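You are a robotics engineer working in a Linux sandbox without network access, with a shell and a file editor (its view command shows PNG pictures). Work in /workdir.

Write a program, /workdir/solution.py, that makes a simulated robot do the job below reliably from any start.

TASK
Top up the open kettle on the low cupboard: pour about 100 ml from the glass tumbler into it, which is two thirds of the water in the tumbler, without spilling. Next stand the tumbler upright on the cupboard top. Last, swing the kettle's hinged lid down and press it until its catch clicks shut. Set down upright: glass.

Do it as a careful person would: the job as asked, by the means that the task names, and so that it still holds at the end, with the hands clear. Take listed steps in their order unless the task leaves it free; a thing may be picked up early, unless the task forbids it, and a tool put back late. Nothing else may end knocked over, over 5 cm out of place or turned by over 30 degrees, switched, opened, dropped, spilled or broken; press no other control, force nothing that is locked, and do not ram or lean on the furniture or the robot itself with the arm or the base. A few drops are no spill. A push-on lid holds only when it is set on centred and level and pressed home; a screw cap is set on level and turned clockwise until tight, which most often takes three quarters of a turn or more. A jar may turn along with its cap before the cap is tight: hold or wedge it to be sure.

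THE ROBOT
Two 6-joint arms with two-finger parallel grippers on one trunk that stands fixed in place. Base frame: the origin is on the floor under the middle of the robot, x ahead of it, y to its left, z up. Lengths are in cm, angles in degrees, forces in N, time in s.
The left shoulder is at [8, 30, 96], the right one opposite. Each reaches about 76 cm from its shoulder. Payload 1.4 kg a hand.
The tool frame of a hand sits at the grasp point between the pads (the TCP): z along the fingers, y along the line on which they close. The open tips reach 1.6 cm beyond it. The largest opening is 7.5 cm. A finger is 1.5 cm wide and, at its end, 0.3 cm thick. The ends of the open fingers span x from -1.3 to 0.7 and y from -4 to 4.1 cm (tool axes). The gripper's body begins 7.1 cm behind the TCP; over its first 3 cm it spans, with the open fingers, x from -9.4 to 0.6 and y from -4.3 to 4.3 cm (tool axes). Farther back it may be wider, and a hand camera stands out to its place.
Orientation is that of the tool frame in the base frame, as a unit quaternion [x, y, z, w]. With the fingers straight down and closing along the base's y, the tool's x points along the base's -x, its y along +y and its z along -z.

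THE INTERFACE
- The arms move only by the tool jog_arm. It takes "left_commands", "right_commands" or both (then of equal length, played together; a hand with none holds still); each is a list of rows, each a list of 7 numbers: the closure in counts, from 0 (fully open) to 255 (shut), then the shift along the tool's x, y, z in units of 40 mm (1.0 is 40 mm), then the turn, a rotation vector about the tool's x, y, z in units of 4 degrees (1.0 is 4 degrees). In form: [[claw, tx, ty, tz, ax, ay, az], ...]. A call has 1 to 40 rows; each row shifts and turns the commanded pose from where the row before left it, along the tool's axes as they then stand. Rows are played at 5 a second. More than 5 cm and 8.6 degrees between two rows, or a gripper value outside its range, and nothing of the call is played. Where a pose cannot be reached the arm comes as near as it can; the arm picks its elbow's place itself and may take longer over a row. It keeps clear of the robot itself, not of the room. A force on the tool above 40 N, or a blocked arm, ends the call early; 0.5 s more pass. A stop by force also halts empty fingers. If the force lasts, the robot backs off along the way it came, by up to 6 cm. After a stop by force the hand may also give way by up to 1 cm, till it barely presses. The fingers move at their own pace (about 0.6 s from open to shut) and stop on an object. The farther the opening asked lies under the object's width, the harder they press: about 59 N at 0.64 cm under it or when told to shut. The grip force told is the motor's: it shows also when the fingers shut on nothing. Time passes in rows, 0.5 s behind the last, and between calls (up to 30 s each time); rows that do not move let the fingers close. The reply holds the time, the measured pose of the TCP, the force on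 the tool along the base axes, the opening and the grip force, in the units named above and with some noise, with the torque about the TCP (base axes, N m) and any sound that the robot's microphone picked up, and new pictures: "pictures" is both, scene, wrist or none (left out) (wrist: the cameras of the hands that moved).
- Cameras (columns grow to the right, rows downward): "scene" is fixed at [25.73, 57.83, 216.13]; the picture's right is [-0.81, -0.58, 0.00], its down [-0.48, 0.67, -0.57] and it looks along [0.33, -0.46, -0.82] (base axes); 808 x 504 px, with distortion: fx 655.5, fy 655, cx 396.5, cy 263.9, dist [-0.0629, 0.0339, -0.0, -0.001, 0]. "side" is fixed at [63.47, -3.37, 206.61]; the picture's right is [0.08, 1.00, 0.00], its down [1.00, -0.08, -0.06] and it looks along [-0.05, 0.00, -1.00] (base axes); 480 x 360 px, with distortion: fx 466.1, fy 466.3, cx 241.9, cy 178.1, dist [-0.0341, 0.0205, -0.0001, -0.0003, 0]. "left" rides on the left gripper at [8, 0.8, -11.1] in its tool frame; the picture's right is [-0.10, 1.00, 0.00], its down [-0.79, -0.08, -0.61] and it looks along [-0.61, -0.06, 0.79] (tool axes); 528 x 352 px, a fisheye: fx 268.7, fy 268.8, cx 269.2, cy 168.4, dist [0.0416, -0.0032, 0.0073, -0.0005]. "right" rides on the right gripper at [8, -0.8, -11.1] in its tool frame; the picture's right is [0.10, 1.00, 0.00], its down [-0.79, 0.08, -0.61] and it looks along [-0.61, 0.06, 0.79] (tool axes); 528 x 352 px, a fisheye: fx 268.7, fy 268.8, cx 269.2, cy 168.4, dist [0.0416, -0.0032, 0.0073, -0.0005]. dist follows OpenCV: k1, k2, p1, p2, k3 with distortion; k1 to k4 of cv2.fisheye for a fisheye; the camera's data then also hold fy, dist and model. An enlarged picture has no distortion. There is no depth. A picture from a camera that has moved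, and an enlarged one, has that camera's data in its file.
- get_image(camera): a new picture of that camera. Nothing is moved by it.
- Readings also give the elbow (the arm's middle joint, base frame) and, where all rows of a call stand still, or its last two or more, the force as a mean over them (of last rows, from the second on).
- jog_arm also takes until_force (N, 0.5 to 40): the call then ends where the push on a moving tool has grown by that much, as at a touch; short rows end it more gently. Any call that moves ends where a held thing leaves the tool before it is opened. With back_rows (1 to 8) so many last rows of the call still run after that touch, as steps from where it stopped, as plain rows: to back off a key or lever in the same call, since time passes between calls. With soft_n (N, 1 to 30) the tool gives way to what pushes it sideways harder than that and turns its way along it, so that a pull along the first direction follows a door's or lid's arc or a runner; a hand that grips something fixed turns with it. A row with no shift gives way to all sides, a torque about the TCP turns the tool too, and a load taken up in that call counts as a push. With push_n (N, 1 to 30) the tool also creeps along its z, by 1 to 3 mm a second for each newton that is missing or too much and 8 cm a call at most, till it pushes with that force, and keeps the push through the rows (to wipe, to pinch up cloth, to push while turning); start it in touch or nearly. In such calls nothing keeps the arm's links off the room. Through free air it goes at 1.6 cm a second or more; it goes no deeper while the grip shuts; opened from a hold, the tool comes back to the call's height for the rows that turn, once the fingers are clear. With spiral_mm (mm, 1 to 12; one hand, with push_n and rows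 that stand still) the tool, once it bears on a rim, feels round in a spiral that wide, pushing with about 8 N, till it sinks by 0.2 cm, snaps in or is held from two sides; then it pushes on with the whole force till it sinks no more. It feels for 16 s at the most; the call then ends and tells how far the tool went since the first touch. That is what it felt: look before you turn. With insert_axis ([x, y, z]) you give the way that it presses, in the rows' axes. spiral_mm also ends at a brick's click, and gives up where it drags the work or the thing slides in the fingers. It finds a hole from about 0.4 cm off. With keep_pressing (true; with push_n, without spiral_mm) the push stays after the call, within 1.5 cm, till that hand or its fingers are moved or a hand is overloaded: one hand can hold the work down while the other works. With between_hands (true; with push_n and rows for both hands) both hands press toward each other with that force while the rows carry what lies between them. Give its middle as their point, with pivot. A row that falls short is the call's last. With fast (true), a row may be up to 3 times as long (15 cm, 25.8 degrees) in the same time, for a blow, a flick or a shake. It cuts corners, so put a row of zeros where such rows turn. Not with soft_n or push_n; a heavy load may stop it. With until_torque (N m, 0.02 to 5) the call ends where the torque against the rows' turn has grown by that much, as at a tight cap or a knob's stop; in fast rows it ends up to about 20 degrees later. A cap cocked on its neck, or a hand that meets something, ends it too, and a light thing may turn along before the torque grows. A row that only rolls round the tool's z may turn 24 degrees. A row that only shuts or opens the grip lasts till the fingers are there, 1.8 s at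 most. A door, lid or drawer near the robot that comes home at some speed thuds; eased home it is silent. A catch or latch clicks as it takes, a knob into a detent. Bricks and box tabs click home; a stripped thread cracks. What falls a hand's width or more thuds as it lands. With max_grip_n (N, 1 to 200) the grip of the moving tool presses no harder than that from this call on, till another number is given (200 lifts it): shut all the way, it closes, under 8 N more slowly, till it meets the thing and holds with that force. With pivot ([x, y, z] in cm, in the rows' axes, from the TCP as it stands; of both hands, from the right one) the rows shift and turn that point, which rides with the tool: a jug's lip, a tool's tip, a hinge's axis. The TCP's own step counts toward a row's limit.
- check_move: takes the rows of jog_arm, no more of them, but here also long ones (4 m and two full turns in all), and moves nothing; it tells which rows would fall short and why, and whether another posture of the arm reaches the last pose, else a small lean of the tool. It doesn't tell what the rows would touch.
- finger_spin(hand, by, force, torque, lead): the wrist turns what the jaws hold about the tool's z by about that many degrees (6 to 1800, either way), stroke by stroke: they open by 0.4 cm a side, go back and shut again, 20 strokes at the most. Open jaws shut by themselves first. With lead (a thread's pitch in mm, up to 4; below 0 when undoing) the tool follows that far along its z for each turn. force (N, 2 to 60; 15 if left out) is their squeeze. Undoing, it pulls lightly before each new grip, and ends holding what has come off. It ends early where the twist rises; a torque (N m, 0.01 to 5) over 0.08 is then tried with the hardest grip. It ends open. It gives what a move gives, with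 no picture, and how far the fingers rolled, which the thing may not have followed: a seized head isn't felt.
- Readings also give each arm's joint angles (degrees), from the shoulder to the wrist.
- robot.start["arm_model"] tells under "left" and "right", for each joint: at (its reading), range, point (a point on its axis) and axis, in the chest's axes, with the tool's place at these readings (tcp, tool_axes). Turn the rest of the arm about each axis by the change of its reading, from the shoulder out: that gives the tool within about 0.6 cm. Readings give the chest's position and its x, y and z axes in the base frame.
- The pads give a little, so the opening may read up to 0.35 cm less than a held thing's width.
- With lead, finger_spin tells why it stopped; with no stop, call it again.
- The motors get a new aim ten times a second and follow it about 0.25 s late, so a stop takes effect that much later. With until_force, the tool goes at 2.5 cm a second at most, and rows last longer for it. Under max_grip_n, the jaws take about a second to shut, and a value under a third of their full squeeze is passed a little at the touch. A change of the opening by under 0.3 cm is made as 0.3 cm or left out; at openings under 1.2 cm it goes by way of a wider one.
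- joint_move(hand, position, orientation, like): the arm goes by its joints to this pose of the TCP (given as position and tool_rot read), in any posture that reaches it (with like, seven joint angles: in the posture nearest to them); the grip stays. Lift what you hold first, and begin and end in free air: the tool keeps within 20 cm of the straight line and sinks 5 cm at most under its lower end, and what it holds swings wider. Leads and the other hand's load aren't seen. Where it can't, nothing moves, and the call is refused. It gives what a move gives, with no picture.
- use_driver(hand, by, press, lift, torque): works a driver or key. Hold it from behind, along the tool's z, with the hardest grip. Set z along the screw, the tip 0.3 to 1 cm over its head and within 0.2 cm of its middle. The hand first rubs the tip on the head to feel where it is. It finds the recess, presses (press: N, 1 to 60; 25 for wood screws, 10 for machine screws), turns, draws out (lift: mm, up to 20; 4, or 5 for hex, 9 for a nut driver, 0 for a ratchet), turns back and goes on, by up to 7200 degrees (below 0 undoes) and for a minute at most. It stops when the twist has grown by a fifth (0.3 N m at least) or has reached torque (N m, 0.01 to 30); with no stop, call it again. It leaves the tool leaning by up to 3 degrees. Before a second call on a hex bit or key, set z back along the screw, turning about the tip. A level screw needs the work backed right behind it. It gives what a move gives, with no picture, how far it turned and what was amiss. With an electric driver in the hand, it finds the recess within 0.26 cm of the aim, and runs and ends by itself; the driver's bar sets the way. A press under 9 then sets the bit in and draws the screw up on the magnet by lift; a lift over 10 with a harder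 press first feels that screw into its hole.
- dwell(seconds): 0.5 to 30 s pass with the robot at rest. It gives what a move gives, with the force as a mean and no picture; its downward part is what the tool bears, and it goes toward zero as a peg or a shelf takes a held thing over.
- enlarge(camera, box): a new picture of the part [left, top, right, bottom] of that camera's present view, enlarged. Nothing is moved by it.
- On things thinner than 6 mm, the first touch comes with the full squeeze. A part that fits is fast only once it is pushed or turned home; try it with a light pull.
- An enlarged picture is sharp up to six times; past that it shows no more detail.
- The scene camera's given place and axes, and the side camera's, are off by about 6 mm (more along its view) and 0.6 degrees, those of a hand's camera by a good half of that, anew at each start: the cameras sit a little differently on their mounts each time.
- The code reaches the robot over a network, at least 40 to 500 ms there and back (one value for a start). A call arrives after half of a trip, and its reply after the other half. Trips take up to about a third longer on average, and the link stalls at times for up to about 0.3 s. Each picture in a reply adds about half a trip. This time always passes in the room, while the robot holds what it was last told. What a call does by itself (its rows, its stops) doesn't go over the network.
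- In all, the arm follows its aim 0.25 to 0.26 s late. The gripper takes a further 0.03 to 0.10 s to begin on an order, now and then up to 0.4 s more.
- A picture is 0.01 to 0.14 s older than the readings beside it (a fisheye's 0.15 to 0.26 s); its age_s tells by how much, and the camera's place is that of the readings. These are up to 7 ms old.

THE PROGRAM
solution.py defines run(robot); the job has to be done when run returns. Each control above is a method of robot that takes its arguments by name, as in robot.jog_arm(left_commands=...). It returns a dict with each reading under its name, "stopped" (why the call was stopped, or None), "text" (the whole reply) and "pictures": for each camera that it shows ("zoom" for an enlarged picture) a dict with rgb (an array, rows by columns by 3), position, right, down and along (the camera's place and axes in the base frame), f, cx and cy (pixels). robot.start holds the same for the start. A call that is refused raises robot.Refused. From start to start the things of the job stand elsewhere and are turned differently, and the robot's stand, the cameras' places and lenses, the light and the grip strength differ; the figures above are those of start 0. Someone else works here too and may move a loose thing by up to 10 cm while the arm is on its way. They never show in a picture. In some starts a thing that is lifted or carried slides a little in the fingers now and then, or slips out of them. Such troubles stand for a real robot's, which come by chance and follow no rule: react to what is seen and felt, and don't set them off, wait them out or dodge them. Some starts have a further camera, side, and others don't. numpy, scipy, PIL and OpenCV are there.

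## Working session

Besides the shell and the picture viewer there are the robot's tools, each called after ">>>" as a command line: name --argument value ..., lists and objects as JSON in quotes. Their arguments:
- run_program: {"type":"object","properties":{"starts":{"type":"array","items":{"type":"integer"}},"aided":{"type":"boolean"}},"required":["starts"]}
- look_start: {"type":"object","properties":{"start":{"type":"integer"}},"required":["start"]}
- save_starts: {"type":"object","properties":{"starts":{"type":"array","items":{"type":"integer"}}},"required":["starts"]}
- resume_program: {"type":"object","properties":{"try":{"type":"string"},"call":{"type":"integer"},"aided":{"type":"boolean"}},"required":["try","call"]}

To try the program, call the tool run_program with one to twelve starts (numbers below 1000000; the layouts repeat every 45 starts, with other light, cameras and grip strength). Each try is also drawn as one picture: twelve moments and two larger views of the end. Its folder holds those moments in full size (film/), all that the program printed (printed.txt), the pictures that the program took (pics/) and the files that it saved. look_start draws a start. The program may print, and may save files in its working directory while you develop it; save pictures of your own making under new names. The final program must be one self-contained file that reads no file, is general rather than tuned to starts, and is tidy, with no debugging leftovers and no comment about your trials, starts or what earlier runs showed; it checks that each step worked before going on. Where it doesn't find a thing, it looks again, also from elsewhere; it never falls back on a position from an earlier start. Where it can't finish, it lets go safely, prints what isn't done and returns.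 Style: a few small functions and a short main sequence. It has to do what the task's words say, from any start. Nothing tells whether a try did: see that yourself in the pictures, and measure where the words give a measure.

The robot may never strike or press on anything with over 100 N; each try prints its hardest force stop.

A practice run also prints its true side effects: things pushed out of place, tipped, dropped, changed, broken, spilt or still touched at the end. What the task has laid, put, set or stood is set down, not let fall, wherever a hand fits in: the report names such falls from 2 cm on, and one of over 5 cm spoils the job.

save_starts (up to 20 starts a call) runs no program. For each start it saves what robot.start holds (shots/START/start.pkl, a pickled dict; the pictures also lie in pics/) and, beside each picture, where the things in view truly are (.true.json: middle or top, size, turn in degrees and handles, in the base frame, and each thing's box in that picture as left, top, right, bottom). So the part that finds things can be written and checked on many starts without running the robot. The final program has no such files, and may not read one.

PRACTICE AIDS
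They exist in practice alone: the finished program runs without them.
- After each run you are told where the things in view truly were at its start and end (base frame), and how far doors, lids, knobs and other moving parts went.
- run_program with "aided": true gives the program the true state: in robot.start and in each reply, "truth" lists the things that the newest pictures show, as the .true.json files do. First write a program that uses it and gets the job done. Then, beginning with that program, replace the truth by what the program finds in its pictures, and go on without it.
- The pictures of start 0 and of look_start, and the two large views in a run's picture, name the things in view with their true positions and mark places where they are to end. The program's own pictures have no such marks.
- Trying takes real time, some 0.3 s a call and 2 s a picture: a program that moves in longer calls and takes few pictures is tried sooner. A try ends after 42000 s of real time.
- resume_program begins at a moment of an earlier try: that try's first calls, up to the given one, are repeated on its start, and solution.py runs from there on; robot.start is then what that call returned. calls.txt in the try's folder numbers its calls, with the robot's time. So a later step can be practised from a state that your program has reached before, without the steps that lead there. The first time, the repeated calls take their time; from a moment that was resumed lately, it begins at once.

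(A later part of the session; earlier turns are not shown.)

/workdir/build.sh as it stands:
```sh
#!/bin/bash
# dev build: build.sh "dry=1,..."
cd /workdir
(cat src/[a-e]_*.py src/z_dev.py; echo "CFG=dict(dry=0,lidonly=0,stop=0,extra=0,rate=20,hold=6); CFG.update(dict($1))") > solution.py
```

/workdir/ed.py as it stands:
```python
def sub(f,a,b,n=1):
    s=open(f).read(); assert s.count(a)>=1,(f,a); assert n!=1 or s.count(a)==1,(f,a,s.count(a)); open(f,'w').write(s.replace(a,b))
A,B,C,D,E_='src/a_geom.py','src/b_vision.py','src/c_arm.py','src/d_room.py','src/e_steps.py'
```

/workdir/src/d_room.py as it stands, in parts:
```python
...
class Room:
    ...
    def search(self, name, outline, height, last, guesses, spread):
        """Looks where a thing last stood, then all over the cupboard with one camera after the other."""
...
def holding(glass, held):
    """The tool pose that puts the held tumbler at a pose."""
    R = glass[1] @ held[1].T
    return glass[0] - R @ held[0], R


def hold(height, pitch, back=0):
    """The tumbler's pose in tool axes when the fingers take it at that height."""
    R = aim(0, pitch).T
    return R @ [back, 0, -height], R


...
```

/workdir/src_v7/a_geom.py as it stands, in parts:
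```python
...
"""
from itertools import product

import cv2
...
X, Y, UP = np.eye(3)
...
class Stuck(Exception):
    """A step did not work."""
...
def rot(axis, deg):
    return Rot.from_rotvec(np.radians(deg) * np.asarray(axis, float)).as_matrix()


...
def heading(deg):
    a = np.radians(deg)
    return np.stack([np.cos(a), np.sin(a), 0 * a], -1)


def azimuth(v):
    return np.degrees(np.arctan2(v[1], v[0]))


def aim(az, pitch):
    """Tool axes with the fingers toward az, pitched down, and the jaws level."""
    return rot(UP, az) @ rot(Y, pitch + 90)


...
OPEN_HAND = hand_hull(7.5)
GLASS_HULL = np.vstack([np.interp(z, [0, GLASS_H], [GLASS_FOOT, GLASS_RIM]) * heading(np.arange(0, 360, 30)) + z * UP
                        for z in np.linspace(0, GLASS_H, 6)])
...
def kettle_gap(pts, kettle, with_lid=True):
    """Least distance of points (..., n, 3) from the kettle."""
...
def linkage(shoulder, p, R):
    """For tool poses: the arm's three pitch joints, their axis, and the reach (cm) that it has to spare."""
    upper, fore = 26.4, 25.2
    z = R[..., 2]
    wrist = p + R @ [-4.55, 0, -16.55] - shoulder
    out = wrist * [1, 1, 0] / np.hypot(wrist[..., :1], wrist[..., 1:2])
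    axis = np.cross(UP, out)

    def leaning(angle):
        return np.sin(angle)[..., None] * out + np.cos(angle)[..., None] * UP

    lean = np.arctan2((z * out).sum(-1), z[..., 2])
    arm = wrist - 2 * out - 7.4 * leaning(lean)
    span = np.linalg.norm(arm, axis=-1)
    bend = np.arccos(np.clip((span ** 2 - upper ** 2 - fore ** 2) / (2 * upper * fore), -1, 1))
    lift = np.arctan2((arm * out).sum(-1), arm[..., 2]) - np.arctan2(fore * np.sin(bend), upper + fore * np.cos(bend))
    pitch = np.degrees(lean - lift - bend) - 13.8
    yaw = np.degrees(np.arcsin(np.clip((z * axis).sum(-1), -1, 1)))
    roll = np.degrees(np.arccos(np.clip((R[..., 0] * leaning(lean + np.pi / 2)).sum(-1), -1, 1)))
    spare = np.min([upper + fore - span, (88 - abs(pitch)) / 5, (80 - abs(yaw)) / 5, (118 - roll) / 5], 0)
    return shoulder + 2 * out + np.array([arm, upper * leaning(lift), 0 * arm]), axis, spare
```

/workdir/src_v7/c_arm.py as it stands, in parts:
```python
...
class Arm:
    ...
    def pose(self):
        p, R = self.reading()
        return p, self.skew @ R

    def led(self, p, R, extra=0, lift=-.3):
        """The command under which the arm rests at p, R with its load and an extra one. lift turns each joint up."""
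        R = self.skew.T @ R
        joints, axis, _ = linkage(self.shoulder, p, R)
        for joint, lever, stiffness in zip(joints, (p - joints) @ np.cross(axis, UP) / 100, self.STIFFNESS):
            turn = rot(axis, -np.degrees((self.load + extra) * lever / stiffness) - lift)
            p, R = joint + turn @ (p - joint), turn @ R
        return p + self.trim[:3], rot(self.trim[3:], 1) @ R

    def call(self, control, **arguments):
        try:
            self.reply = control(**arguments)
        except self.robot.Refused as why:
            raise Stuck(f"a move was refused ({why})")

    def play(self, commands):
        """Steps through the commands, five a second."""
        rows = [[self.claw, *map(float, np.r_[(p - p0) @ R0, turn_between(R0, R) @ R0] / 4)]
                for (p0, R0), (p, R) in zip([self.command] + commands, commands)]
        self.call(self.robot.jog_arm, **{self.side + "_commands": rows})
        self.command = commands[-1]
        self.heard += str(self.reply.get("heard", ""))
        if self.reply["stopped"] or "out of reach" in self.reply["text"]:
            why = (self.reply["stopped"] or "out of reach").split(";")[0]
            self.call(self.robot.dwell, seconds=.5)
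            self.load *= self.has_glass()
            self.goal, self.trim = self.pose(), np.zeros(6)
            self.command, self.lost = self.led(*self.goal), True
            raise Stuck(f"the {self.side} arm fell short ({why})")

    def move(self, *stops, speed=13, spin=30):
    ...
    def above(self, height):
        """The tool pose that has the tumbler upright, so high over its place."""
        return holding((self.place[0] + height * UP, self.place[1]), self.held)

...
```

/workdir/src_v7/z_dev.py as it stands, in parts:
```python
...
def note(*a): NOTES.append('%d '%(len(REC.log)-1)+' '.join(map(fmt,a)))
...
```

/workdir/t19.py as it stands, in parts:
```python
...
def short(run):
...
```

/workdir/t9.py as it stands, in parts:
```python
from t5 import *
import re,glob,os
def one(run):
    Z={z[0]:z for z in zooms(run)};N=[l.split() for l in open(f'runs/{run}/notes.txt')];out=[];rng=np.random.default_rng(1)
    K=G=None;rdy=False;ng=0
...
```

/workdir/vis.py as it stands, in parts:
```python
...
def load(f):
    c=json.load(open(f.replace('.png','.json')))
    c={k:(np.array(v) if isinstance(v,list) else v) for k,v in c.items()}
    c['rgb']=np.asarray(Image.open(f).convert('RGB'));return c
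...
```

```bash
cd /workdir && cp -r src src_v8 && python3 - <<'E'
import glob,pickle,re,collections
C=collections.Counter()
for f in glob.glob('runs/*/log.pkl'):
    try: L=pickle.load(open(f,'rb'))
    except Exception: continue
    for e in L:
        try: t=e[2]['text']
        except Exception: continue
        for l in t.split('\n'):
            if 'out of reach' in l and e[0]=='jog_arm': C[re.sub(r'[\d.]+','N',l)[:75]]+=1
print(C)
E
python3 - <<'E'
from ed import *
sub(A,'''from itertools import product
''','''import re
from itertools import product
''')
sub(A,'''"""For tool poses: the arm's three pitch joints, their axis, and the reach (cm) that it has to spare."""''',
      '''"""For tool poses: the arm's three pitch joints, their axis, the reach (cm) that it has to spare and the wrist's bend."""''')
sub(A,'''0 * arm]), axis, spare
''','''0 * arm]), axis, spare, pitch
''')
sub(C,'''        joints, axis, _ = linkage(''','''        joints, axis, _, _ = linkage(''')
sub(C,'''    def call(self, control''','''    def eased_off(self, p, R):
        """The command, pitched about the TCP where it would put the wrist against its end stop."""
        _, axis, _, bend = linkage(self.shoulder, p, R)
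        if abs(bend) > 86.5: note("clamp", bend)  #DEV
        if CFG.get("noclamp") and not self.lost: return p, R  #DEV
        return p, rot(axis, np.clip(bend, -86.5, 86.5) - bend) @ R

    def call(self, control''')
sub(C,'''        """Steps through the commands, five a second."""
''','''        """Steps through the commands, five a second."""
        commands = [self.eased_off(*command) for command in commands]
''')
sub(C,'''        if self.reply["stopped"] or "out of reach" in self.reply["text"]:
            why = (self.reply["stopped"] or "out of reach").split(";")[0]
''','''        stopped, short = self.reply["stopped"], re.search(r"out of reach.*?rows? (\\d+)", self.reply["text"])
        if stopped or short:
''')
sub(C,'''            self.goal, self.trim = self.pose(), np.zeros(6)
            self.command, self.lost = self.led(*self.goal), True
            raise Stuck(f"the {self.side} arm fell short ({why})")
''','''            self.goal, self.trim, self.lost = self.pose(), np.zeros(6), True
            self.command = self.led(*self.goal) if stopped else commands[int(short[1]) - 1]
            raise Stuck(f"the {self.side} arm fell short ({(stopped or 'out of reach').split(';')[0]})")
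''')
open('src/z_dev.py','a').write('''_lah=look_at_held
def look_at_held(arm,room):
    _lah(arm,room); import inspect
    if CFG.get('tip') and arm.side=='right' and inspect.stack()[1].function=='put_down':
        arm.held=arm.held[0],rot(Y,CFG['tip'])@arm.held[1]; note('FAKE tip',np.degrees(np.arcsin(arm.above(0)[1][2,2])))
''')
E
grep -n "linkage(" src/*.py | cut -c1-150
cat > t24.py <<'E'
from t5 import *
sh=np.array([6,-30,96.])
for p in ([52,0,84],[56,11,86],[60,16,84],[50,-10,84],[45,-15,105]):
    p=np.array(p,float);o=[]
    for pitch in range(10,-40,-5):
        R=aim(azimuth(p-sh)-6,pitch);_,ax,_,b=linkage(sh,p,R)
        if b<-86.5: o.append('%.0f->%.1f'%(b,linkage(sh,p,rot(ax,-86.5-b)@R)[3]))
    print(p,o)
h=hold(3.5,0);print('tip +5 gives tool z',holding((np.zeros(3),np.eye(3)),(h[0],rot(Y,5)@h[1]))[1][:,2].round(2))
E
python3 t24.py
```

```text
Counter({'left hand out of reach, approached as far as the arm can: row N (row N: the': 23, 'right hand out of reach, approached as far as the arm can: row N (row N: th': 15, 'right hand out of reach, approached as far as the arm can: row N (row N: jo': 3, 'left hand out of reach, approached as far as the arm can: row N (row N: joi': 2})
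src/a_geom.py:122:def linkage(shoulder, p, R):
src/c_arm.py:35:        joints, axis, _, _ = linkage(self.shoulder, p, R)
src/c_arm.py:43:        _, axis, _, bend = linkage(self.shoulder, p, R)
src/d_room.py:137:                   linkage(arm.shoulder, p, R)[2] - .5], 0)
src/d_room.py:225:        return linkage(arm.shoulder, *pouring(room, arm.held, way, 76))[2] > -1
src/e_steps.py:141:    note("end lee", leeway(arm, room, [pouring(room, arm.held, way, end)], arm.hull()), linkage(arm.shoulder, *pouring(room, arm.he
[52.  0. 84.] ['-93->-81.7', '-101->-76.5', '-108->-72.5', '-115->-70.1', '-120->-69.2', '-125->-69.8', '-129->-72.0']
[56. 11. 86.] ['-92->-85.4', '-97->-85.2', '-101->-86.0', '-105->-88.1']
[60. 16. 84.] []
[ 50. -10.  84.] ['-87->-85.7', '-97->-75.1', '-107->-65.9', '-115->-58.6', '-123->-53.3', '-129->-50.1', '-135->-49.0', '-140->-49.7', '-144->-52.0']
[ 45. -15. 105.] ['-92->-78.8', '-104->-60.4', '-116->-45.1', '-126->-33.6']
tip +5 gives tool z [1.   0.   0.09]
```

```bash
cd /workdir && python3 - <<'E'
from ed import *
sub(C,'''        _, axis, _, bend = linkage(self.shoulder, p, R)
        if abs(bend) > 86.5: note("clamp", bend)  #DEV
        if CFG.get("noclamp") and not self.lost: return p, R  #DEV
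        return p, rot(axis, np.clip(bend, -86.5, 86.5) - bend) @ R
''','''        if abs(b := linkage(self.shoulder, p, R)[3]) > 86: note("clamp", b)  #DEV
        if CFG.get("noclamp") and not self.lost: return p, R  #DEV
        for _ in range(8):
            _, axis, _, bend = linkage(self.shoulder, p, R)
            R = rot(axis, .4 * (np.clip(bend, -86, 86) - bend)) @ R
        return p, R
''')
sub(C,'eased_off(self','off_the_stop(self');sub(C,'self.eased_off(','self.off_the_stop(')
sub(C,'rows? (','row (')
E
./build.sh "stop=1,dry=1,lidonly=0,peek=0,truth=0,tip=6,noclamp={545.2:1,None:0}" && python3 -c "import ast;ast.parse(open('solution.py').read())"; sed -n 40,72p src/c_arm.py; python3 - <<'E'
import pickle
for i in (13,29,4): print(i, round(pickle.load(open(f'/workdir/shots/{i}/start.pkl','rb'))['pictures']['scene']['f'],1))
E
```

```text
    def off_the_stop(self, p, R):
        """The command, pitched about the TCP where it would put the wrist against its end stop."""
        if abs(b := linkage(self.shoulder, p, R)[3]) > 86: note("clamp", b)  #DEV
        if CFG.get("noclamp") and not self.lost: return p, R  #DEV
        for _ in range(8):
            _, axis, _, bend = linkage(self.shoulder, p, R)
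            R = rot(axis, .4 * (np.clip(bend, -86, 86) - bend)) @ R
        return p, R

    def call(self, control, **arguments):
        try:
            self.reply = control(**arguments)
        except self.robot.Refused as why:
            raise Stuck(f"a move was refused ({why})")

    def play(self, commands):
        """Steps through the commands, five a second."""
        commands = [self.off_the_stop(*command) for command in commands]
        rows = [[self.claw, *map(float, np.r_[(p - p0) @ R0, turn_between(R0, R) @ R0] / 4)]
                for (p0, R0), (p, R) in zip([self.command] + commands, commands)]
        self.call(self.robot.jog_arm, **{self.side + "_commands": rows})
        self.command = commands[-1]
        self.heard += str(self.reply.get("heard", ""))
        stopped, short = self.reply["stopped"], re.search(r"out of reach.*?row (\d+)", self.reply["text"])
        if stopped or short:
            self.call(self.robot.dwell, seconds=.5)
            self.load *= self.has_glass()
            self.goal, self.trim, self.lost = self.pose(), np.zeros(6), True
            self.command = self.led(*self.goal) if stopped else commands[int(short[1]) - 1]
            raise Stuck(f"the {self.side} arm fell short ({(stopped or 'out of reach').split(';')[0]})")

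    def move(self, *stops, speed=13, spin=30):
13 507.6
29 545.2
4 521.6
```

>>> run_program --starts '[29,231,13]' --aided true

```text
start 29: the program ran to its end; ended at 193 s after 102 calls; force stops 0; side effects: brush glass tipped; spilled 148 ml or g; brush glass was dropped, not set down; something was spilt; picture: runs/042_start29/film.png
truly, at the start (base frame, cm): brush glass middle [53.5, 16.8, 85.0], turned -122.0 degrees; kettle middle [58.9, -2.4, 89.8], turned 103.0 degrees; low cupboard top top [69.8, 0.0, 80.0], turned -90.0 degrees; kettle lid middle [58.3, -0.3, 105.6], turned to 81.9 degrees (shut 0.0, open 82.0); kettle base middle [73.0, -25.2, 81.1], turned -90.0 degrees; kettle switch middle [67.7, 2.1, 82.2], turned to -0.0 degrees (shut 0.0, open 14.0); egg middle [79.0, 10.4, 82.8], turned -165.0 degrees; egg bowl middle [78.5, 8.0, 83.4], turned 0.0 degrees
truly, at the end (base frame, cm): brush glass middle [46.7, -35.5, 3.2], turned -40.0 degrees; kettle middle [58.9, -2.4, 89.8], turned 103.0 degrees; low cupboard top top [69.8, 0.0, 80.0], turned -90.0 degrees; kettle lid middle [58.3, -0.3, 105.6], turned to 81.9 degrees (shut 0.0, open 82.0); kettle base middle [73.0, -25.2, 81.1], turned -90.0 degrees
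truly, parts that move: kettle lid turns from 0 (shut) to 82 (open) degrees: 81.9 at the start, 81.9 to 81.9 on the way, 81.9 at the end; kettle switch turns from 0 (shut) to 14 (open) degrees: -0 at the start, -0 to -0 on the way, -0 at the end; left low cupboard door turns from 0 (shut) to 108 (open) degrees: 0 at the start, 0 to 0 on the way, 0 at the end; soap pump slides from 0 (shut) to 13 (open) mm: -0 at the start, -0 to -0 on the way, -0 at the end
Drawing back, as the right hand is held up
Drawing back, as the right arm fell short (stopped in row 15 (right hand): the held thing left the tool)
Not done: pouring, standing the tumbler down and shutting the lid, as the tumbler was not found.

start 231: the program ran to its end; ended at 175 s after 81 calls; force stops 0; side effects: none; picture: runs/042_start231/film.png
truly, at the start (base frame, cm): brush glass middle [56.5, 22.6, 85.0], turned -13.0 degrees; kettle middle [58.4, -10.4, 89.8], turned 177.0 degrees; low cupboard top top [69.8, -5.0, 80.0], turned -90.0 degrees; kettle lid middle [56.2, -10.4, 105.6], turned to 81.9 degrees (shut 0.0, open 82.0); kettle base middle [73.0, -30.2, 81.1], turned -90.0 degrees; kettle switch middle [56.5, -0.7, 82.2], turned to -0.0 degrees (shut 0.0, open 14.0)
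truly, at the end (base frame, cm): brush glass middle [54.8, 9.6, 85.0], turned -20.0 degrees; kettle middle [58.2, -10.5, 89.8], turned 174.0 degrees; low cupboard top top [69.8, -5.0, 80.0], turned -90.0 degrees; kettle lid middle [56.0, -10.3, 105.6], turned to 81.9 degrees (shut 0.0, open 82.0); kettle base middle [73.0, -30.2, 81.1], turned -90.0 degrees; kettle switch middle [56.7, -0.7, 82.2], turned to 0.0 degrees (shut 0.0, open 14.0)
truly, parts that move: kettle lid turns from 0 (shut) to 82 (open) degrees: 81.9 at the start, 81.9 to 81.9 on the way, 81.9 at the end; kettle switch turns from 0 (shut) to 14 (open) degrees: -0 at the start, -0 to -0 on the way, 0 at the end; soap pump slides from 0 (shut) to 13 (open) mm: -0 at the start, -0 to -0 on the way, -0 at the end; left low cupboard door turns from 0 (shut) to 108 (open) degrees: 0 at the start, 0 to 0 on the way, 0 at the end

start 13: the program ran to its end; ended at 181 s after 81 calls; force stops 0; side effects: none; picture: runs/042_start13/film.png
truly, at the start (base frame, cm): brush glass middle [68.2, 12.2, 85.0], turned -32.0 degrees; kettle middle [67.0, -11.9, 89.8], turned 90.0 degrees; low cupboard top top [74.8, -10.0, 80.0], turned -90.0 degrees; kettle lid middle [66.9, -9.7, 105.6], turned to 81.9 degrees (shut 0.0, open 82.0); kettle base middle [78.0, -35.2, 81.1], turned -90.0 degrees; kettle switch middle [76.7, -9.5, 82.2], turned to -0.0 degrees (shut 0.0, open 14.0)
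truly, at the end (base frame, cm): brush glass middle [60.5, 6.2, 85.0], turned -35.0 degrees; kettle middle [67.0, -11.9, 89.8], turned 90.0 degrees; low cupboard top top [74.8, -10.0, 80.0], turned -90.0 degrees; kettle lid middle [66.9, -9.7, 105.6], turned to 81.9 degrees (shut 0.0, open 82.0)
truly, parts that move: kettle lid turns from 0 (shut) to 82 (open) degrees: 81.9 at the start, 81.9 to 81.9 on the way, 81.9 at the end; kettle switch turns from 0 (shut) to 14 (open) degrees: -0 at the start, -0 to -0 on the way, 0 at the end; soap pump slides from 0 (shut) to 13 (open) mm: -0 at the start, -0 to -0 on the way, -0 at the end; left low cupboard door turns from 0 (shut) to 108 (open) degrees: 0 at the start, 0 to 0 on the way, 0 at the end
```

```bash
cd /workdir && cp final_v8.py solution.py; grep -v " level \| still \| clamp " runs/042_start29/notes.txt | cut -c1-230 | head -48; for s in 29 231 13; do echo $s clamps: $(grep " clamp " runs/042_start$s/notes.txt | awk '{c[$1]++; if(!($1 in m)||$3<m[$1])m[$1]=$3} END{for(k in c) printf "call%s:%d(%s) ",k,c[k],m[k]}'); done; grep -h "FAKE\| over \| down \| open \|unsettled" runs/042_start231/notes.txt runs/042_start13/notes.txt | cut -c1-220
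```

```text
3 front scene 0.60 [48.34 -1.20 80.00] [0.12 0.16 0.60 0.60 0.60]
7 search kettle scene 0.64 [58.06 -7.00 80.00]
11 search tumbler scene 0.65 [51.80 15.09 80.00]
11 room [51.80 15.09 80.00] 6.42 153.75
11 rating 2.18 2.32
14 look right 0.47 [2.22 0.59 -0.92] [1.74 1.91]
15 appr 10.60 24 2.53
20 look right 0.37 [0.45 0.24 -0.20] [-0.44 -0.67]
21 appr 10.60 24 2.53
24 look right 0.34 [-0.09 -0.00 0.00] [0.50 0.36]
24 appr 10.60 24 2.53
29 at r t 52.00 miss [0.03 -0.11 -0.12 -0.44 0.21 -0.04] trim [-0.14 -0.37 -0.97 -1.20 0.54 -0.83] p [54.37 16.21 82.99] true [53.3, 16.8, 85.0] 0
31 near r t 63.10 miss [0.03 0.06 0.36 0.03 -0.47 -0.05] trim [0.00 0.00 0.00 0.00 0.00 0.00] est [45.03 -15.68 108.99] 0.47 true [43.7, -15.7, 109.8] 3 w 6.40
32 held 0.58 -0.12 [0.37 0.01 -0.71] [0.00 4.45 0.31]
33 way 60 130 [-2.50 0.00 4.50]
34 by r t 70.80 miss [0.37 -0.14 -0.25 -0.08 0.12 -0.97] trim [0.00 0.00 0.00 0.00 0.00 0.00] est [66.80 -13.33 109.60] 0.14 true [65.4, -13.1, 111.0] 7 w 6.35
35 held 0.53 -0.61 [-0.71 0.06 0.37] [0.03 -5.76 -0.02]
37 unsettled [1.12 2.04] [0.11 0.34 0.82 0.34 -1.55 1.06]
37 AGAIN the right hand is held up
39 held 0.51 0.00 [-0.01 -0.06 -0.01] [0.00 -0.47 -0.08]
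39 FAKE tip 4.22
40 over r t 95.20 miss [0.11 0.18 -0.13 -0.36 0.05 0.58] trim [0.00 0.00 0.00 0.00 0.00 0.00] est [54.48 15.95 86.00] 0.37 true [53.0, 15.8, 86.8] 7 w 6.35
41 down r t 98.70 miss [0.24 0.36 -0.01 0.58 -0.52 0.70] trim [0.00 0.00 0.00 0.00 0.00 0.00] est [54.36 15.80 84.37] 0.78 true [52.9, 15.6, 85.3] 7 w 6.35
42 open r t 100.50 miss [0.26 0.32 0.04 0.49 -0.45 0.62] trim [0.00 0.00 0.00 0.00 0.00 0.00] p [54.24 15.81 82.48] true [53.6, 15.7, 85.0] 0
45 search kettle scene 0.64 [60.83 -6.00 80.00]
46 search tumbler scene 0.65 [54.68 15.01 80.00]
46 room [54.68 15.01 80.00] 6.51 156.47
46 rating 2.16 2.29
50 look right 0.50 [-0.25 -0.25 -0.44] [-0.06 0.54]
51 appr 3.79 24 2.70
54 look right 0.39 [0.26 0.16 -0.07] [-0.18 0.49]
55 appr 3.79 24 2.49
58 look right 0.38 [-0.05 0.00 -0.01] [0.50 -0.07]
58 appr 3.79 24 2.52
66 unsettled [0.57 0.32 0.33 0.30 0.49] [-0.33 -0.39 0.46 -0.73 0.34 -1.18]
66 at r t 144.00 miss [0.17 0.02 0.48 0.85 -0.46 0.15] trim [0.23 -0.17 0.50 -0.99 -0.14 -0.96] p [54.27 14.95 82.51] true [53.5, 15.6, 85.0] 0
69 AGAIN the right arm fell short (stopped in row 15 (right hand): the held thing left the tool)
70 open r t 154.10 miss [0.02 -0.02 0.00 -0.08 0.00 -0.09] trim [0.00 0.00 0.00 0.00 0.00 0.00] p [45.69 13.15 94.34] true [46.7, -35.5, 3.2] 88
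74 search kettle scene 0.65 [60.83 -5.97 80.00]
79 search tumbler scene 0.21 [78.35 11.82 80.00]
90 search tumbler left 0.31 [52.17 -3.53 82.72]
101 search tumbler left 0.29 [53.59 -1.96 81.16]
29 clamps:
231 clamps:
13 clamps: call77:4(-89.52) call78:1(-86.20)
29 over l t 53.20 miss [0.19 -0.16 -0.04 -0.23 -0.34 -0.09] trim [0.00 0.00 0.00 0.00 0.00 0.00] est [54.77 10.92 85.11] 0.41 true [54.4, 10.6, 86.2] 1 w 6.58
30 down l t 56.60 miss [0.26 -0.13 -0.27 -0.32 -0.17 0.11] trim [0.00 0.00 0.00 0.00 0.00 0.00] est [54.70 10.90 83.84] 0.36 true [54.4, 10.6, 85.1] 1 w 6.58
31 open l t 58.40 miss [0.26 -0.14 -0.26 -0.26 -0.18 0.02] trim [0.00 0.00 0.00 0.00 0.00 0.00] p [54.77 10.80 84.30] true [54.3, 10.5, 85.0] 0
73 FAKE tip 5.64
75 over r t 160.50 miss [-0.00 -0.08 0.25 0.50 -0.01 -0.05] trim [0.20 0.30 0.73 0.93 -1.30 0.35] est [55.86 10.00 85.67] 0.50 true [54.7, 9.9, 86.5] 5 w 6.47
76 down r t 163.90 miss [0.14 0.17 0.17 0.77 -0.31 0.05] trim [0.20 0.30 0.73 0.93 -1.30 0.35] est [55.73 9.76 84.24] 0.83 true [54.5, 9.6, 85.2] 3 w 6.47
77 open r t 166.50 miss [0.09 0.28 0.16 0.90 -0.22 0.23] trim [0.20 0.30 0.73 0.93 -1.30 0.35] p [54.95 9.48 83.06] true [54.8, 9.6, 85.0] 0
32 over l t 61.30 miss [-0.09 -0.02 -0.15 0.06 0.09 -0.34] trim [0.00 0.00 0.00 0.00 0.00 0.00] est [59.15 5.79 87.89] 0.11 true [59.3, 6.2, 86.4] 1 w 6.68
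33 down l t 64.80 miss [0.39 -0.13 -0.11 -0.28 -0.94 -0.17] trim [0.00 0.00 0.00 0.00 0.00 0.00] est [58.66 5.90 86.35] 0.98 true [58.9, 6.3, 85.1] 1 w 6.68
34 open l t 66.80 miss [0.29 -0.06 -0.22 -0.02 -0.48 -0.21] trim [0.00 0.00 0.00 0.00 0.00 0.00] p [58.68 5.79 86.85] true [58.9, 6.4, 85.0] 0
73 FAKE tip 7.03
75 over r t 166.70 miss [-0.04 0.02 0.32 0.24 -0.62 0.11] trim [0.07 0.17 0.92 1.08 -1.28 0.30] est [60.05 6.21 86.58] 0.66 true [59.8, 5.9, 86.2] 6 w 6.38
76 down r t 170.20 miss [0.05 0.17 -0.13 -0.10 -0.01 0.15] trim [0.07 0.17 0.92 1.08 -1.28 0.30] est [59.95 6.05 85.53] 0.10 true [59.7, 5.8, 85.3] 7 w 6.38
77 open r t 171.90 miss [0.02 0.11 -0.33 -0.47 0.35 -0.05] trim [0.07 0.17 0.92 1.08 -1.28 0.30] p [60.06 6.13 84.37] true [60.5, 6.2, 85.0] 0
```

```bash
cd /workdir && cat > t25.py <<'E'
from t5 import *
L=log('042_start29')
K=(np.array([58.9,-2.4,80.])-3.1*heading(103)+[1.3,-.3,-1.2],rot(UP,103))   # true kettle, shifted into the hand's readings
h=hold(3.5,0,.2);G=GLASS_HULL@h[1].T+h[0]
for i in (34,36,37,38,66,67,68,69):
    n,kw,r=L[i];p=np.array(r['right_position']);R=Rot.from_quat(r['right_tool_rot']).as_matrix()
    print(i,n,len(kw.get('right_commands',[])),r['time'],p,Rot.from_matrix(R).as_rotvec(degrees=True).round(1),'F',r['right_contact_force'],'T',r['right_ft_torque'],'w',r['right_grip_width'],r['right_gripper_force'],'gap %.1f %.1f'%(kettle_gap(p+G@R.T,K),kettle_gap(p+OPEN_HAND@R.T,K)),r.get('heard',''))
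    print('     ',r['right_joint angles'])
E
python3 t25.py; sed -n '/def settle/,/def grip/p' src/c_arm.py; grep -h "unsettled" runs/02[5-9]_*/notes.txt runs/03*/notes.txt runs/04*/notes.txt | cut -c1-110 | head -50
```

```text
34 jog_arm 23 70.8 [ 66.85 -13.13 108.5 ] [-53.   75.2  56.5] F [-3.0, 0.4, -2.9] T [0.0, 0.03, 0.04] w 6.35 51.1 gap 6.5 7.7 
      [1.0, 52.2, 0.0, 54.3, -24.9, 20.3, 8.5]
36 jog_arm 25 77.6 [ 67.29 -13.88 106.51] [-82.1  76.6  22.3] F [-6.0, -0.5, -4.8] T [-0.03, -0.11, -0.03] w 6.35 51.6 gap 5.1 5.1 
      [4.7, 58.4, 0.0, 20.4, 48.2, 36.9, -61.2]
37 jog_arm 18 82.0 [ 67.48 -13.65 105.51] [-82.5  76.6  23.3] F [6.5, 1.0, -3.9] T [-0.05, 0.18, -0.03] w 6.35 51.2 gap 4.5 4.2 
      [4.8, 61.2, 0.0, 16.8, 49.9, 36.2, -61.6]
38 jog_arm 40 90.7 [54.36 16.04 86.72] [-9.4 92.6  7.1] F [-1.8, -1.8, -2.0] T [0.0, -0.02, -0.05] w 6.35 51.8 gap 5.2 4.1 
      [53.3, 65.1, 0.0, 74.0, -45.0, 132.8, 1.6]
66 jog_arm 2 144.0 [54.27 14.95 82.51] [-5.1 92.1  0.6] F [1.2, 1.8, -0.9] T [0.14, -0.04, 0.08] w 7.5 0.0 gap 4.4 3.2 
      [54.1, 73.0, 0.0, 69.2, -48.6, 140.4, 0.1]
67 jog_arm 5 145.9 [54.27 14.97 82.51] [-5.4 92.2  0.8] F [0.2, 1.6, -0.8] T [0.12, -0.12, 0.08] w 6.43 54.8 gap 4.4 3.3 
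      [54.1, 72.9, 0.0, 69.2, -48.4, 140.2, 0.0]
68 jog_arm 40 150.7 [45.72 13.13 94.33] [ 1.5 85.5  9.5] F [0.0, -0.6, 0.3] T [-0.05, 0.02, 0.0] w 0.0 42.7 gap 8.7 9.0 thud
      [60.9, 47.8, 0.0, 99.7, -65.7, 145.8, 0.2]
69 dwell 0 151.9 [45.71 13.13 94.34] [ 1.5 85.5  9.5] F [0.0, -0.9, -0.3] T [-0.05, 0.01, -0.01] w 0.0 42.4 gap 8.7 9.0 
      [60.9, 47.8, 0.0, 99.7, -65.7, 145.8, 0.2]
    def settle(self, within=.2):
        """Trims the lead until the arm reads its goal, unless the hand does not follow."""
        before, offs, follows = self.trim, [], True
        while follows and len(offs) < 5:
            p, R = self.pose()
            miss = np.r_[self.goal[0] - p, turn_between(R, self.goal[1])]
            offs.append(max(np.linalg.norm(miss[:3]), np.linalg.norm(miss[3:]) / 4))
            if offs[-1] < within:
                return
            if follows := np.linalg.norm((self.trim - before)[:3]) < 1.8 + 2 * (offs[0] - offs[-1]):
                self.trim = self.trim + .8 * miss
                self.move(self.goal, speed=7, spin=10)
        note("unsettled", np.array(offs), self.trim - before)  #DEV
        if not follows or offs[-1] > 1.2:
            self.trim = before
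            raise Stuck(f"the {self.side} hand is held up")

    def grip(self, claw):
73 unsettled [0.29 0.27 0.23 0.28 0.44] [-0.04 0.06 0.80 0.80 0.21 -0.05]
119 unsettled [0.52 0.21 0.21 0.48 0.47] [-0.21 0.55 0.44 -0.17 -0.23 0.39]
60 unsettled [0.62 0.24 0.25 0.33 0.34] [-0.33 0.05 0.14 -0.49 0.06 0.02]
25 unsettled [0.43 0.24 0.22 0.46 0.57] [-0.27 0.25 0.95 0.39 -0.13 0.21]
59 unsettled [0.51 0.38 0.40 0.72 0.62] [-0.29 0.14 0.77 0.04 -0.20 0.14]
44 unsettled [0.35 0.31 0.44 0.28 0.53] [0.09 -0.21 0.25 0.20 0.10 -0.12]
66 unsettled [0.50 0.30 0.35 0.29 0.24] [-0.25 -0.24 0.10 0.41 0.40 -0.25]
51 unsettled [0.51 0.31 0.23 0.33 0.34] [-0.28 -0.22 0.29 0.24 0.40 0.16]
93 unsettled [0.60 0.39 0.33 0.35 0.40] [-0.28 -0.26 0.14 0.44 -0.01 -0.97]
150 unsettled [0.63 0.41 0.30 0.59 0.23] [-0.39 -0.31 0.19 0.10 0.49 -0.64]
52 unsettled [0.26 0.26 0.49 0.45 0.29] [-0.08 0.04 0.69 -0.08 -0.78 0.07]
58 unsettled [1.34 0.30 0.22 0.42 0.40] [-0.26 0.04 -0.01 -0.03 0.35 0.05]
31 unsettled [0.71 0.25 0.40 0.47 0.39] [-0.27 0.27 0.63 0.43 -0.21 0.23]
29 unsettled [0.49 0.22 0.36 0.37 0.68] [-0.14 -0.22 0.73 0.71 0.05 0.01]
90 unsettled [0.55 0.26 0.25 0.50 0.51] [-0.14 0.33 0.23 0.02 -0.28 0.38]
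29 unsettled [0.30 0.23 0.50 0.45 0.40] [-0.20 -0.31 0.98 -0.16 -1.08 -0.42]
37 unsettled [1.12 2.04] [0.11 0.34 0.82 0.34 -1.55 1.06]
66 unsettled [0.57 0.32 0.33 0.30 0.49] [-0.33 -0.39 0.46 -0.73 0.34 -1.18]
```

```bash
cd /workdir && python3 - <<'E'
from ed import *
sub(C,'2 * (offs[0] - offs[-1])','2 * (max(offs) - offs[-1])')
E
./build.sh "stop=1,dry=1,lidonly=0,peek=0,truth=0,tip={507.6:8,None:0},noclamp={507.6:1,None:0}" && python3 -c "import ast;ast.parse(open('solution.py').read())"
```

```text
(no output)
```

>>> run_program --starts '[13,29]' --aided true

```text
start 13: the program ran to its end; ended at 192 s after 88 calls; force stops 0; side effects: none; picture: runs/043_start13/film.png
truly, at the start (base frame, cm): brush glass middle [68.2, 12.2, 85.0], turned -32.0 degrees; kettle middle [67.0, -11.9, 89.8], turned 90.0 degrees; low cupboard top top [74.8, -10.0, 80.0], turned -90.0 degrees; kettle lid middle [66.9, -9.7, 105.6], turned to 81.9 degrees (shut 0.0, open 82.0); kettle base middle [78.0, -35.2, 81.1], turned -90.0 degrees; kettle switch middle [76.7, -9.5, 82.2], turned to -0.0 degrees (shut 0.0, open 14.0)
truly, at the end (base frame, cm): brush glass middle [60.8, 6.2, 85.0], turned -42.0 degrees; kettle middle [67.0, -11.9, 89.8], turned 90.0 degrees; low cupboard top top [74.8, -10.0, 80.0], turned -90.0 degrees; kettle lid middle [66.9, -9.7, 105.6], turned to 81.9 degrees (shut 0.0, open 82.0)
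truly, parts that move: kettle lid turns from 0 (shut) to 82 (open) degrees: 81.9 at the start, 81.9 to 81.9 on the way, 81.9 at the end; kettle switch turns from 0 (shut) to 14 (open) degrees: -0 at the start, -0 to -0 on the way, -0 at the end; soap pump slides from 0 (shut) to 13 (open) mm: -0 at the start, -0 to -0 on the way, -0 at the end; left low cupboard door turns from 0 (shut) to 108 (open) degrees: 0 at the start, 0 to 0 on the way, 0 at the end
Drawing back, as the right arm fell short (out of reach)

start 29: the program ran to its end; ended at 223 s after 93 calls; force stops 0; side effects: none; picture: runs/043_start29/film.png
truly, at the start (base frame, cm): brush glass middle [53.5, 16.8, 85.0], turned -122.0 degrees; kettle middle [58.9, -2.4, 89.8], turned 103.0 degrees; low cupboard top top [69.8, 0.0, 80.0], turned -90.0 degrees; kettle lid middle [58.3, -0.3, 105.6], turned to 81.9 degrees (shut 0.0, open 82.0); kettle base middle [73.0, -25.2, 81.1], turned -90.0 degrees; kettle switch middle [67.7, 2.1, 82.2], turned to -0.0 degrees (shut 0.0, open 14.0); egg middle [79.0, 10.4, 82.8], turned -165.0 degrees; egg bowl middle [78.5, 8.0, 83.4], turned 0.0 degrees
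truly, at the end (base frame, cm): brush glass middle [55.0, 15.3, 85.0], turned -118.0 degrees; kettle middle [58.9, -2.4, 89.8], turned 103.0 degrees; low cupboard top top [69.8, 0.0, 80.0], turned -90.0 degrees; kettle lid middle [58.3, -0.3, 105.6], turned to 81.9 degrees (shut 0.0, open 82.0); kettle base middle [73.0, -25.2, 81.1], turned -90.0 degrees
truly, parts that move: kettle lid turns from 0 (shut) to 82 (open) degrees: 81.9 at the start, 81.9 to 81.9 on the way, 81.9 at the end; kettle switch turns from 0 (shut) to 14 (open) degrees: -0 at the start, -0 to -0 on the way, -0 at the end; left low cupboard door turns from 0 (shut) to 108 (open) degrees: 0 at the start, 0 to 0 on the way, 0 at the end; soap pump slides from 0 (shut) to 13 (open) mm: -0 at the start, -0 to -0 on the way, -0 at the end
Drawing back, as the tumbler has slid in the fingers
```

```bash
cd /workdir && cat final.sh && ./final.sh && cp solution.py final_v9.py && wc -l solution.py && ls runs | tail -30
```

```text
#!/bin/bash
# final build: no dev lines
cd /workdir
cat src/[a-e]_*.py | grep -v '#DEV$' > solution.py
python3 - <<'P'
import ast,re,builtins
s=open('/workdir/solution.py').read();t=ast.parse(s)
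assert not re.search(r'CFG|note\(|tell\(|peek\(|DEV|open\(',s)
names=[n.id for n in ast.walk(t) if isinstance(n,ast.Name) and isinstance(n.ctx,ast.Load)]+[n.attr for n in ast.walk(t) if isinstance(n,ast.Attribute) and isinstance(n.ctx,ast.Load)]
defs=[n.name for n in ast.walk(t) if isinstance(n,(ast.FunctionDef,ast.ClassDef))]+[n.id for n in ast.walk(t) if isinstance(n,ast.Name) and isinstance(n.ctx,ast.Store)]
args=[a.arg for n in ast.walk(t) if isinstance(n,ast.arguments) for a in n.args+n.kwonlyargs+[x for x in (n.vararg,n.kwarg) if x]]
print('unused',sorted({d for d in defs+args if d not in names and d not in('_','run','__init__')}))
print('undefined',sorted({n.id for n in ast.walk(t) if isinstance(n,ast.Name) and n.id not in defs+args+dir(builtins)+['np','cv2','Rot','product','why','again']}))
print(len(s.splitlines()),'lines, longest',max(map(len,s.splitlines())))
P
unused []
undefined ['re']
881 lines, longest 144
881 solution.py
038_start15882
038_start3711
038_start39805
038_start48137
038_start60857
038_start66653
038_start66746
038_start70560
038_start72401
038_start79723
039_start15882
039_start213
039_start41
039_start70560
040_start12936
040_start16076
040_start26125
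040_start4474
040_start50046
040_start63983
040_start69498
040_start73230
040_start77502
040_start80734
041_start26125
042_start13
042_start231
042_start29
043_start13
043_start29
```

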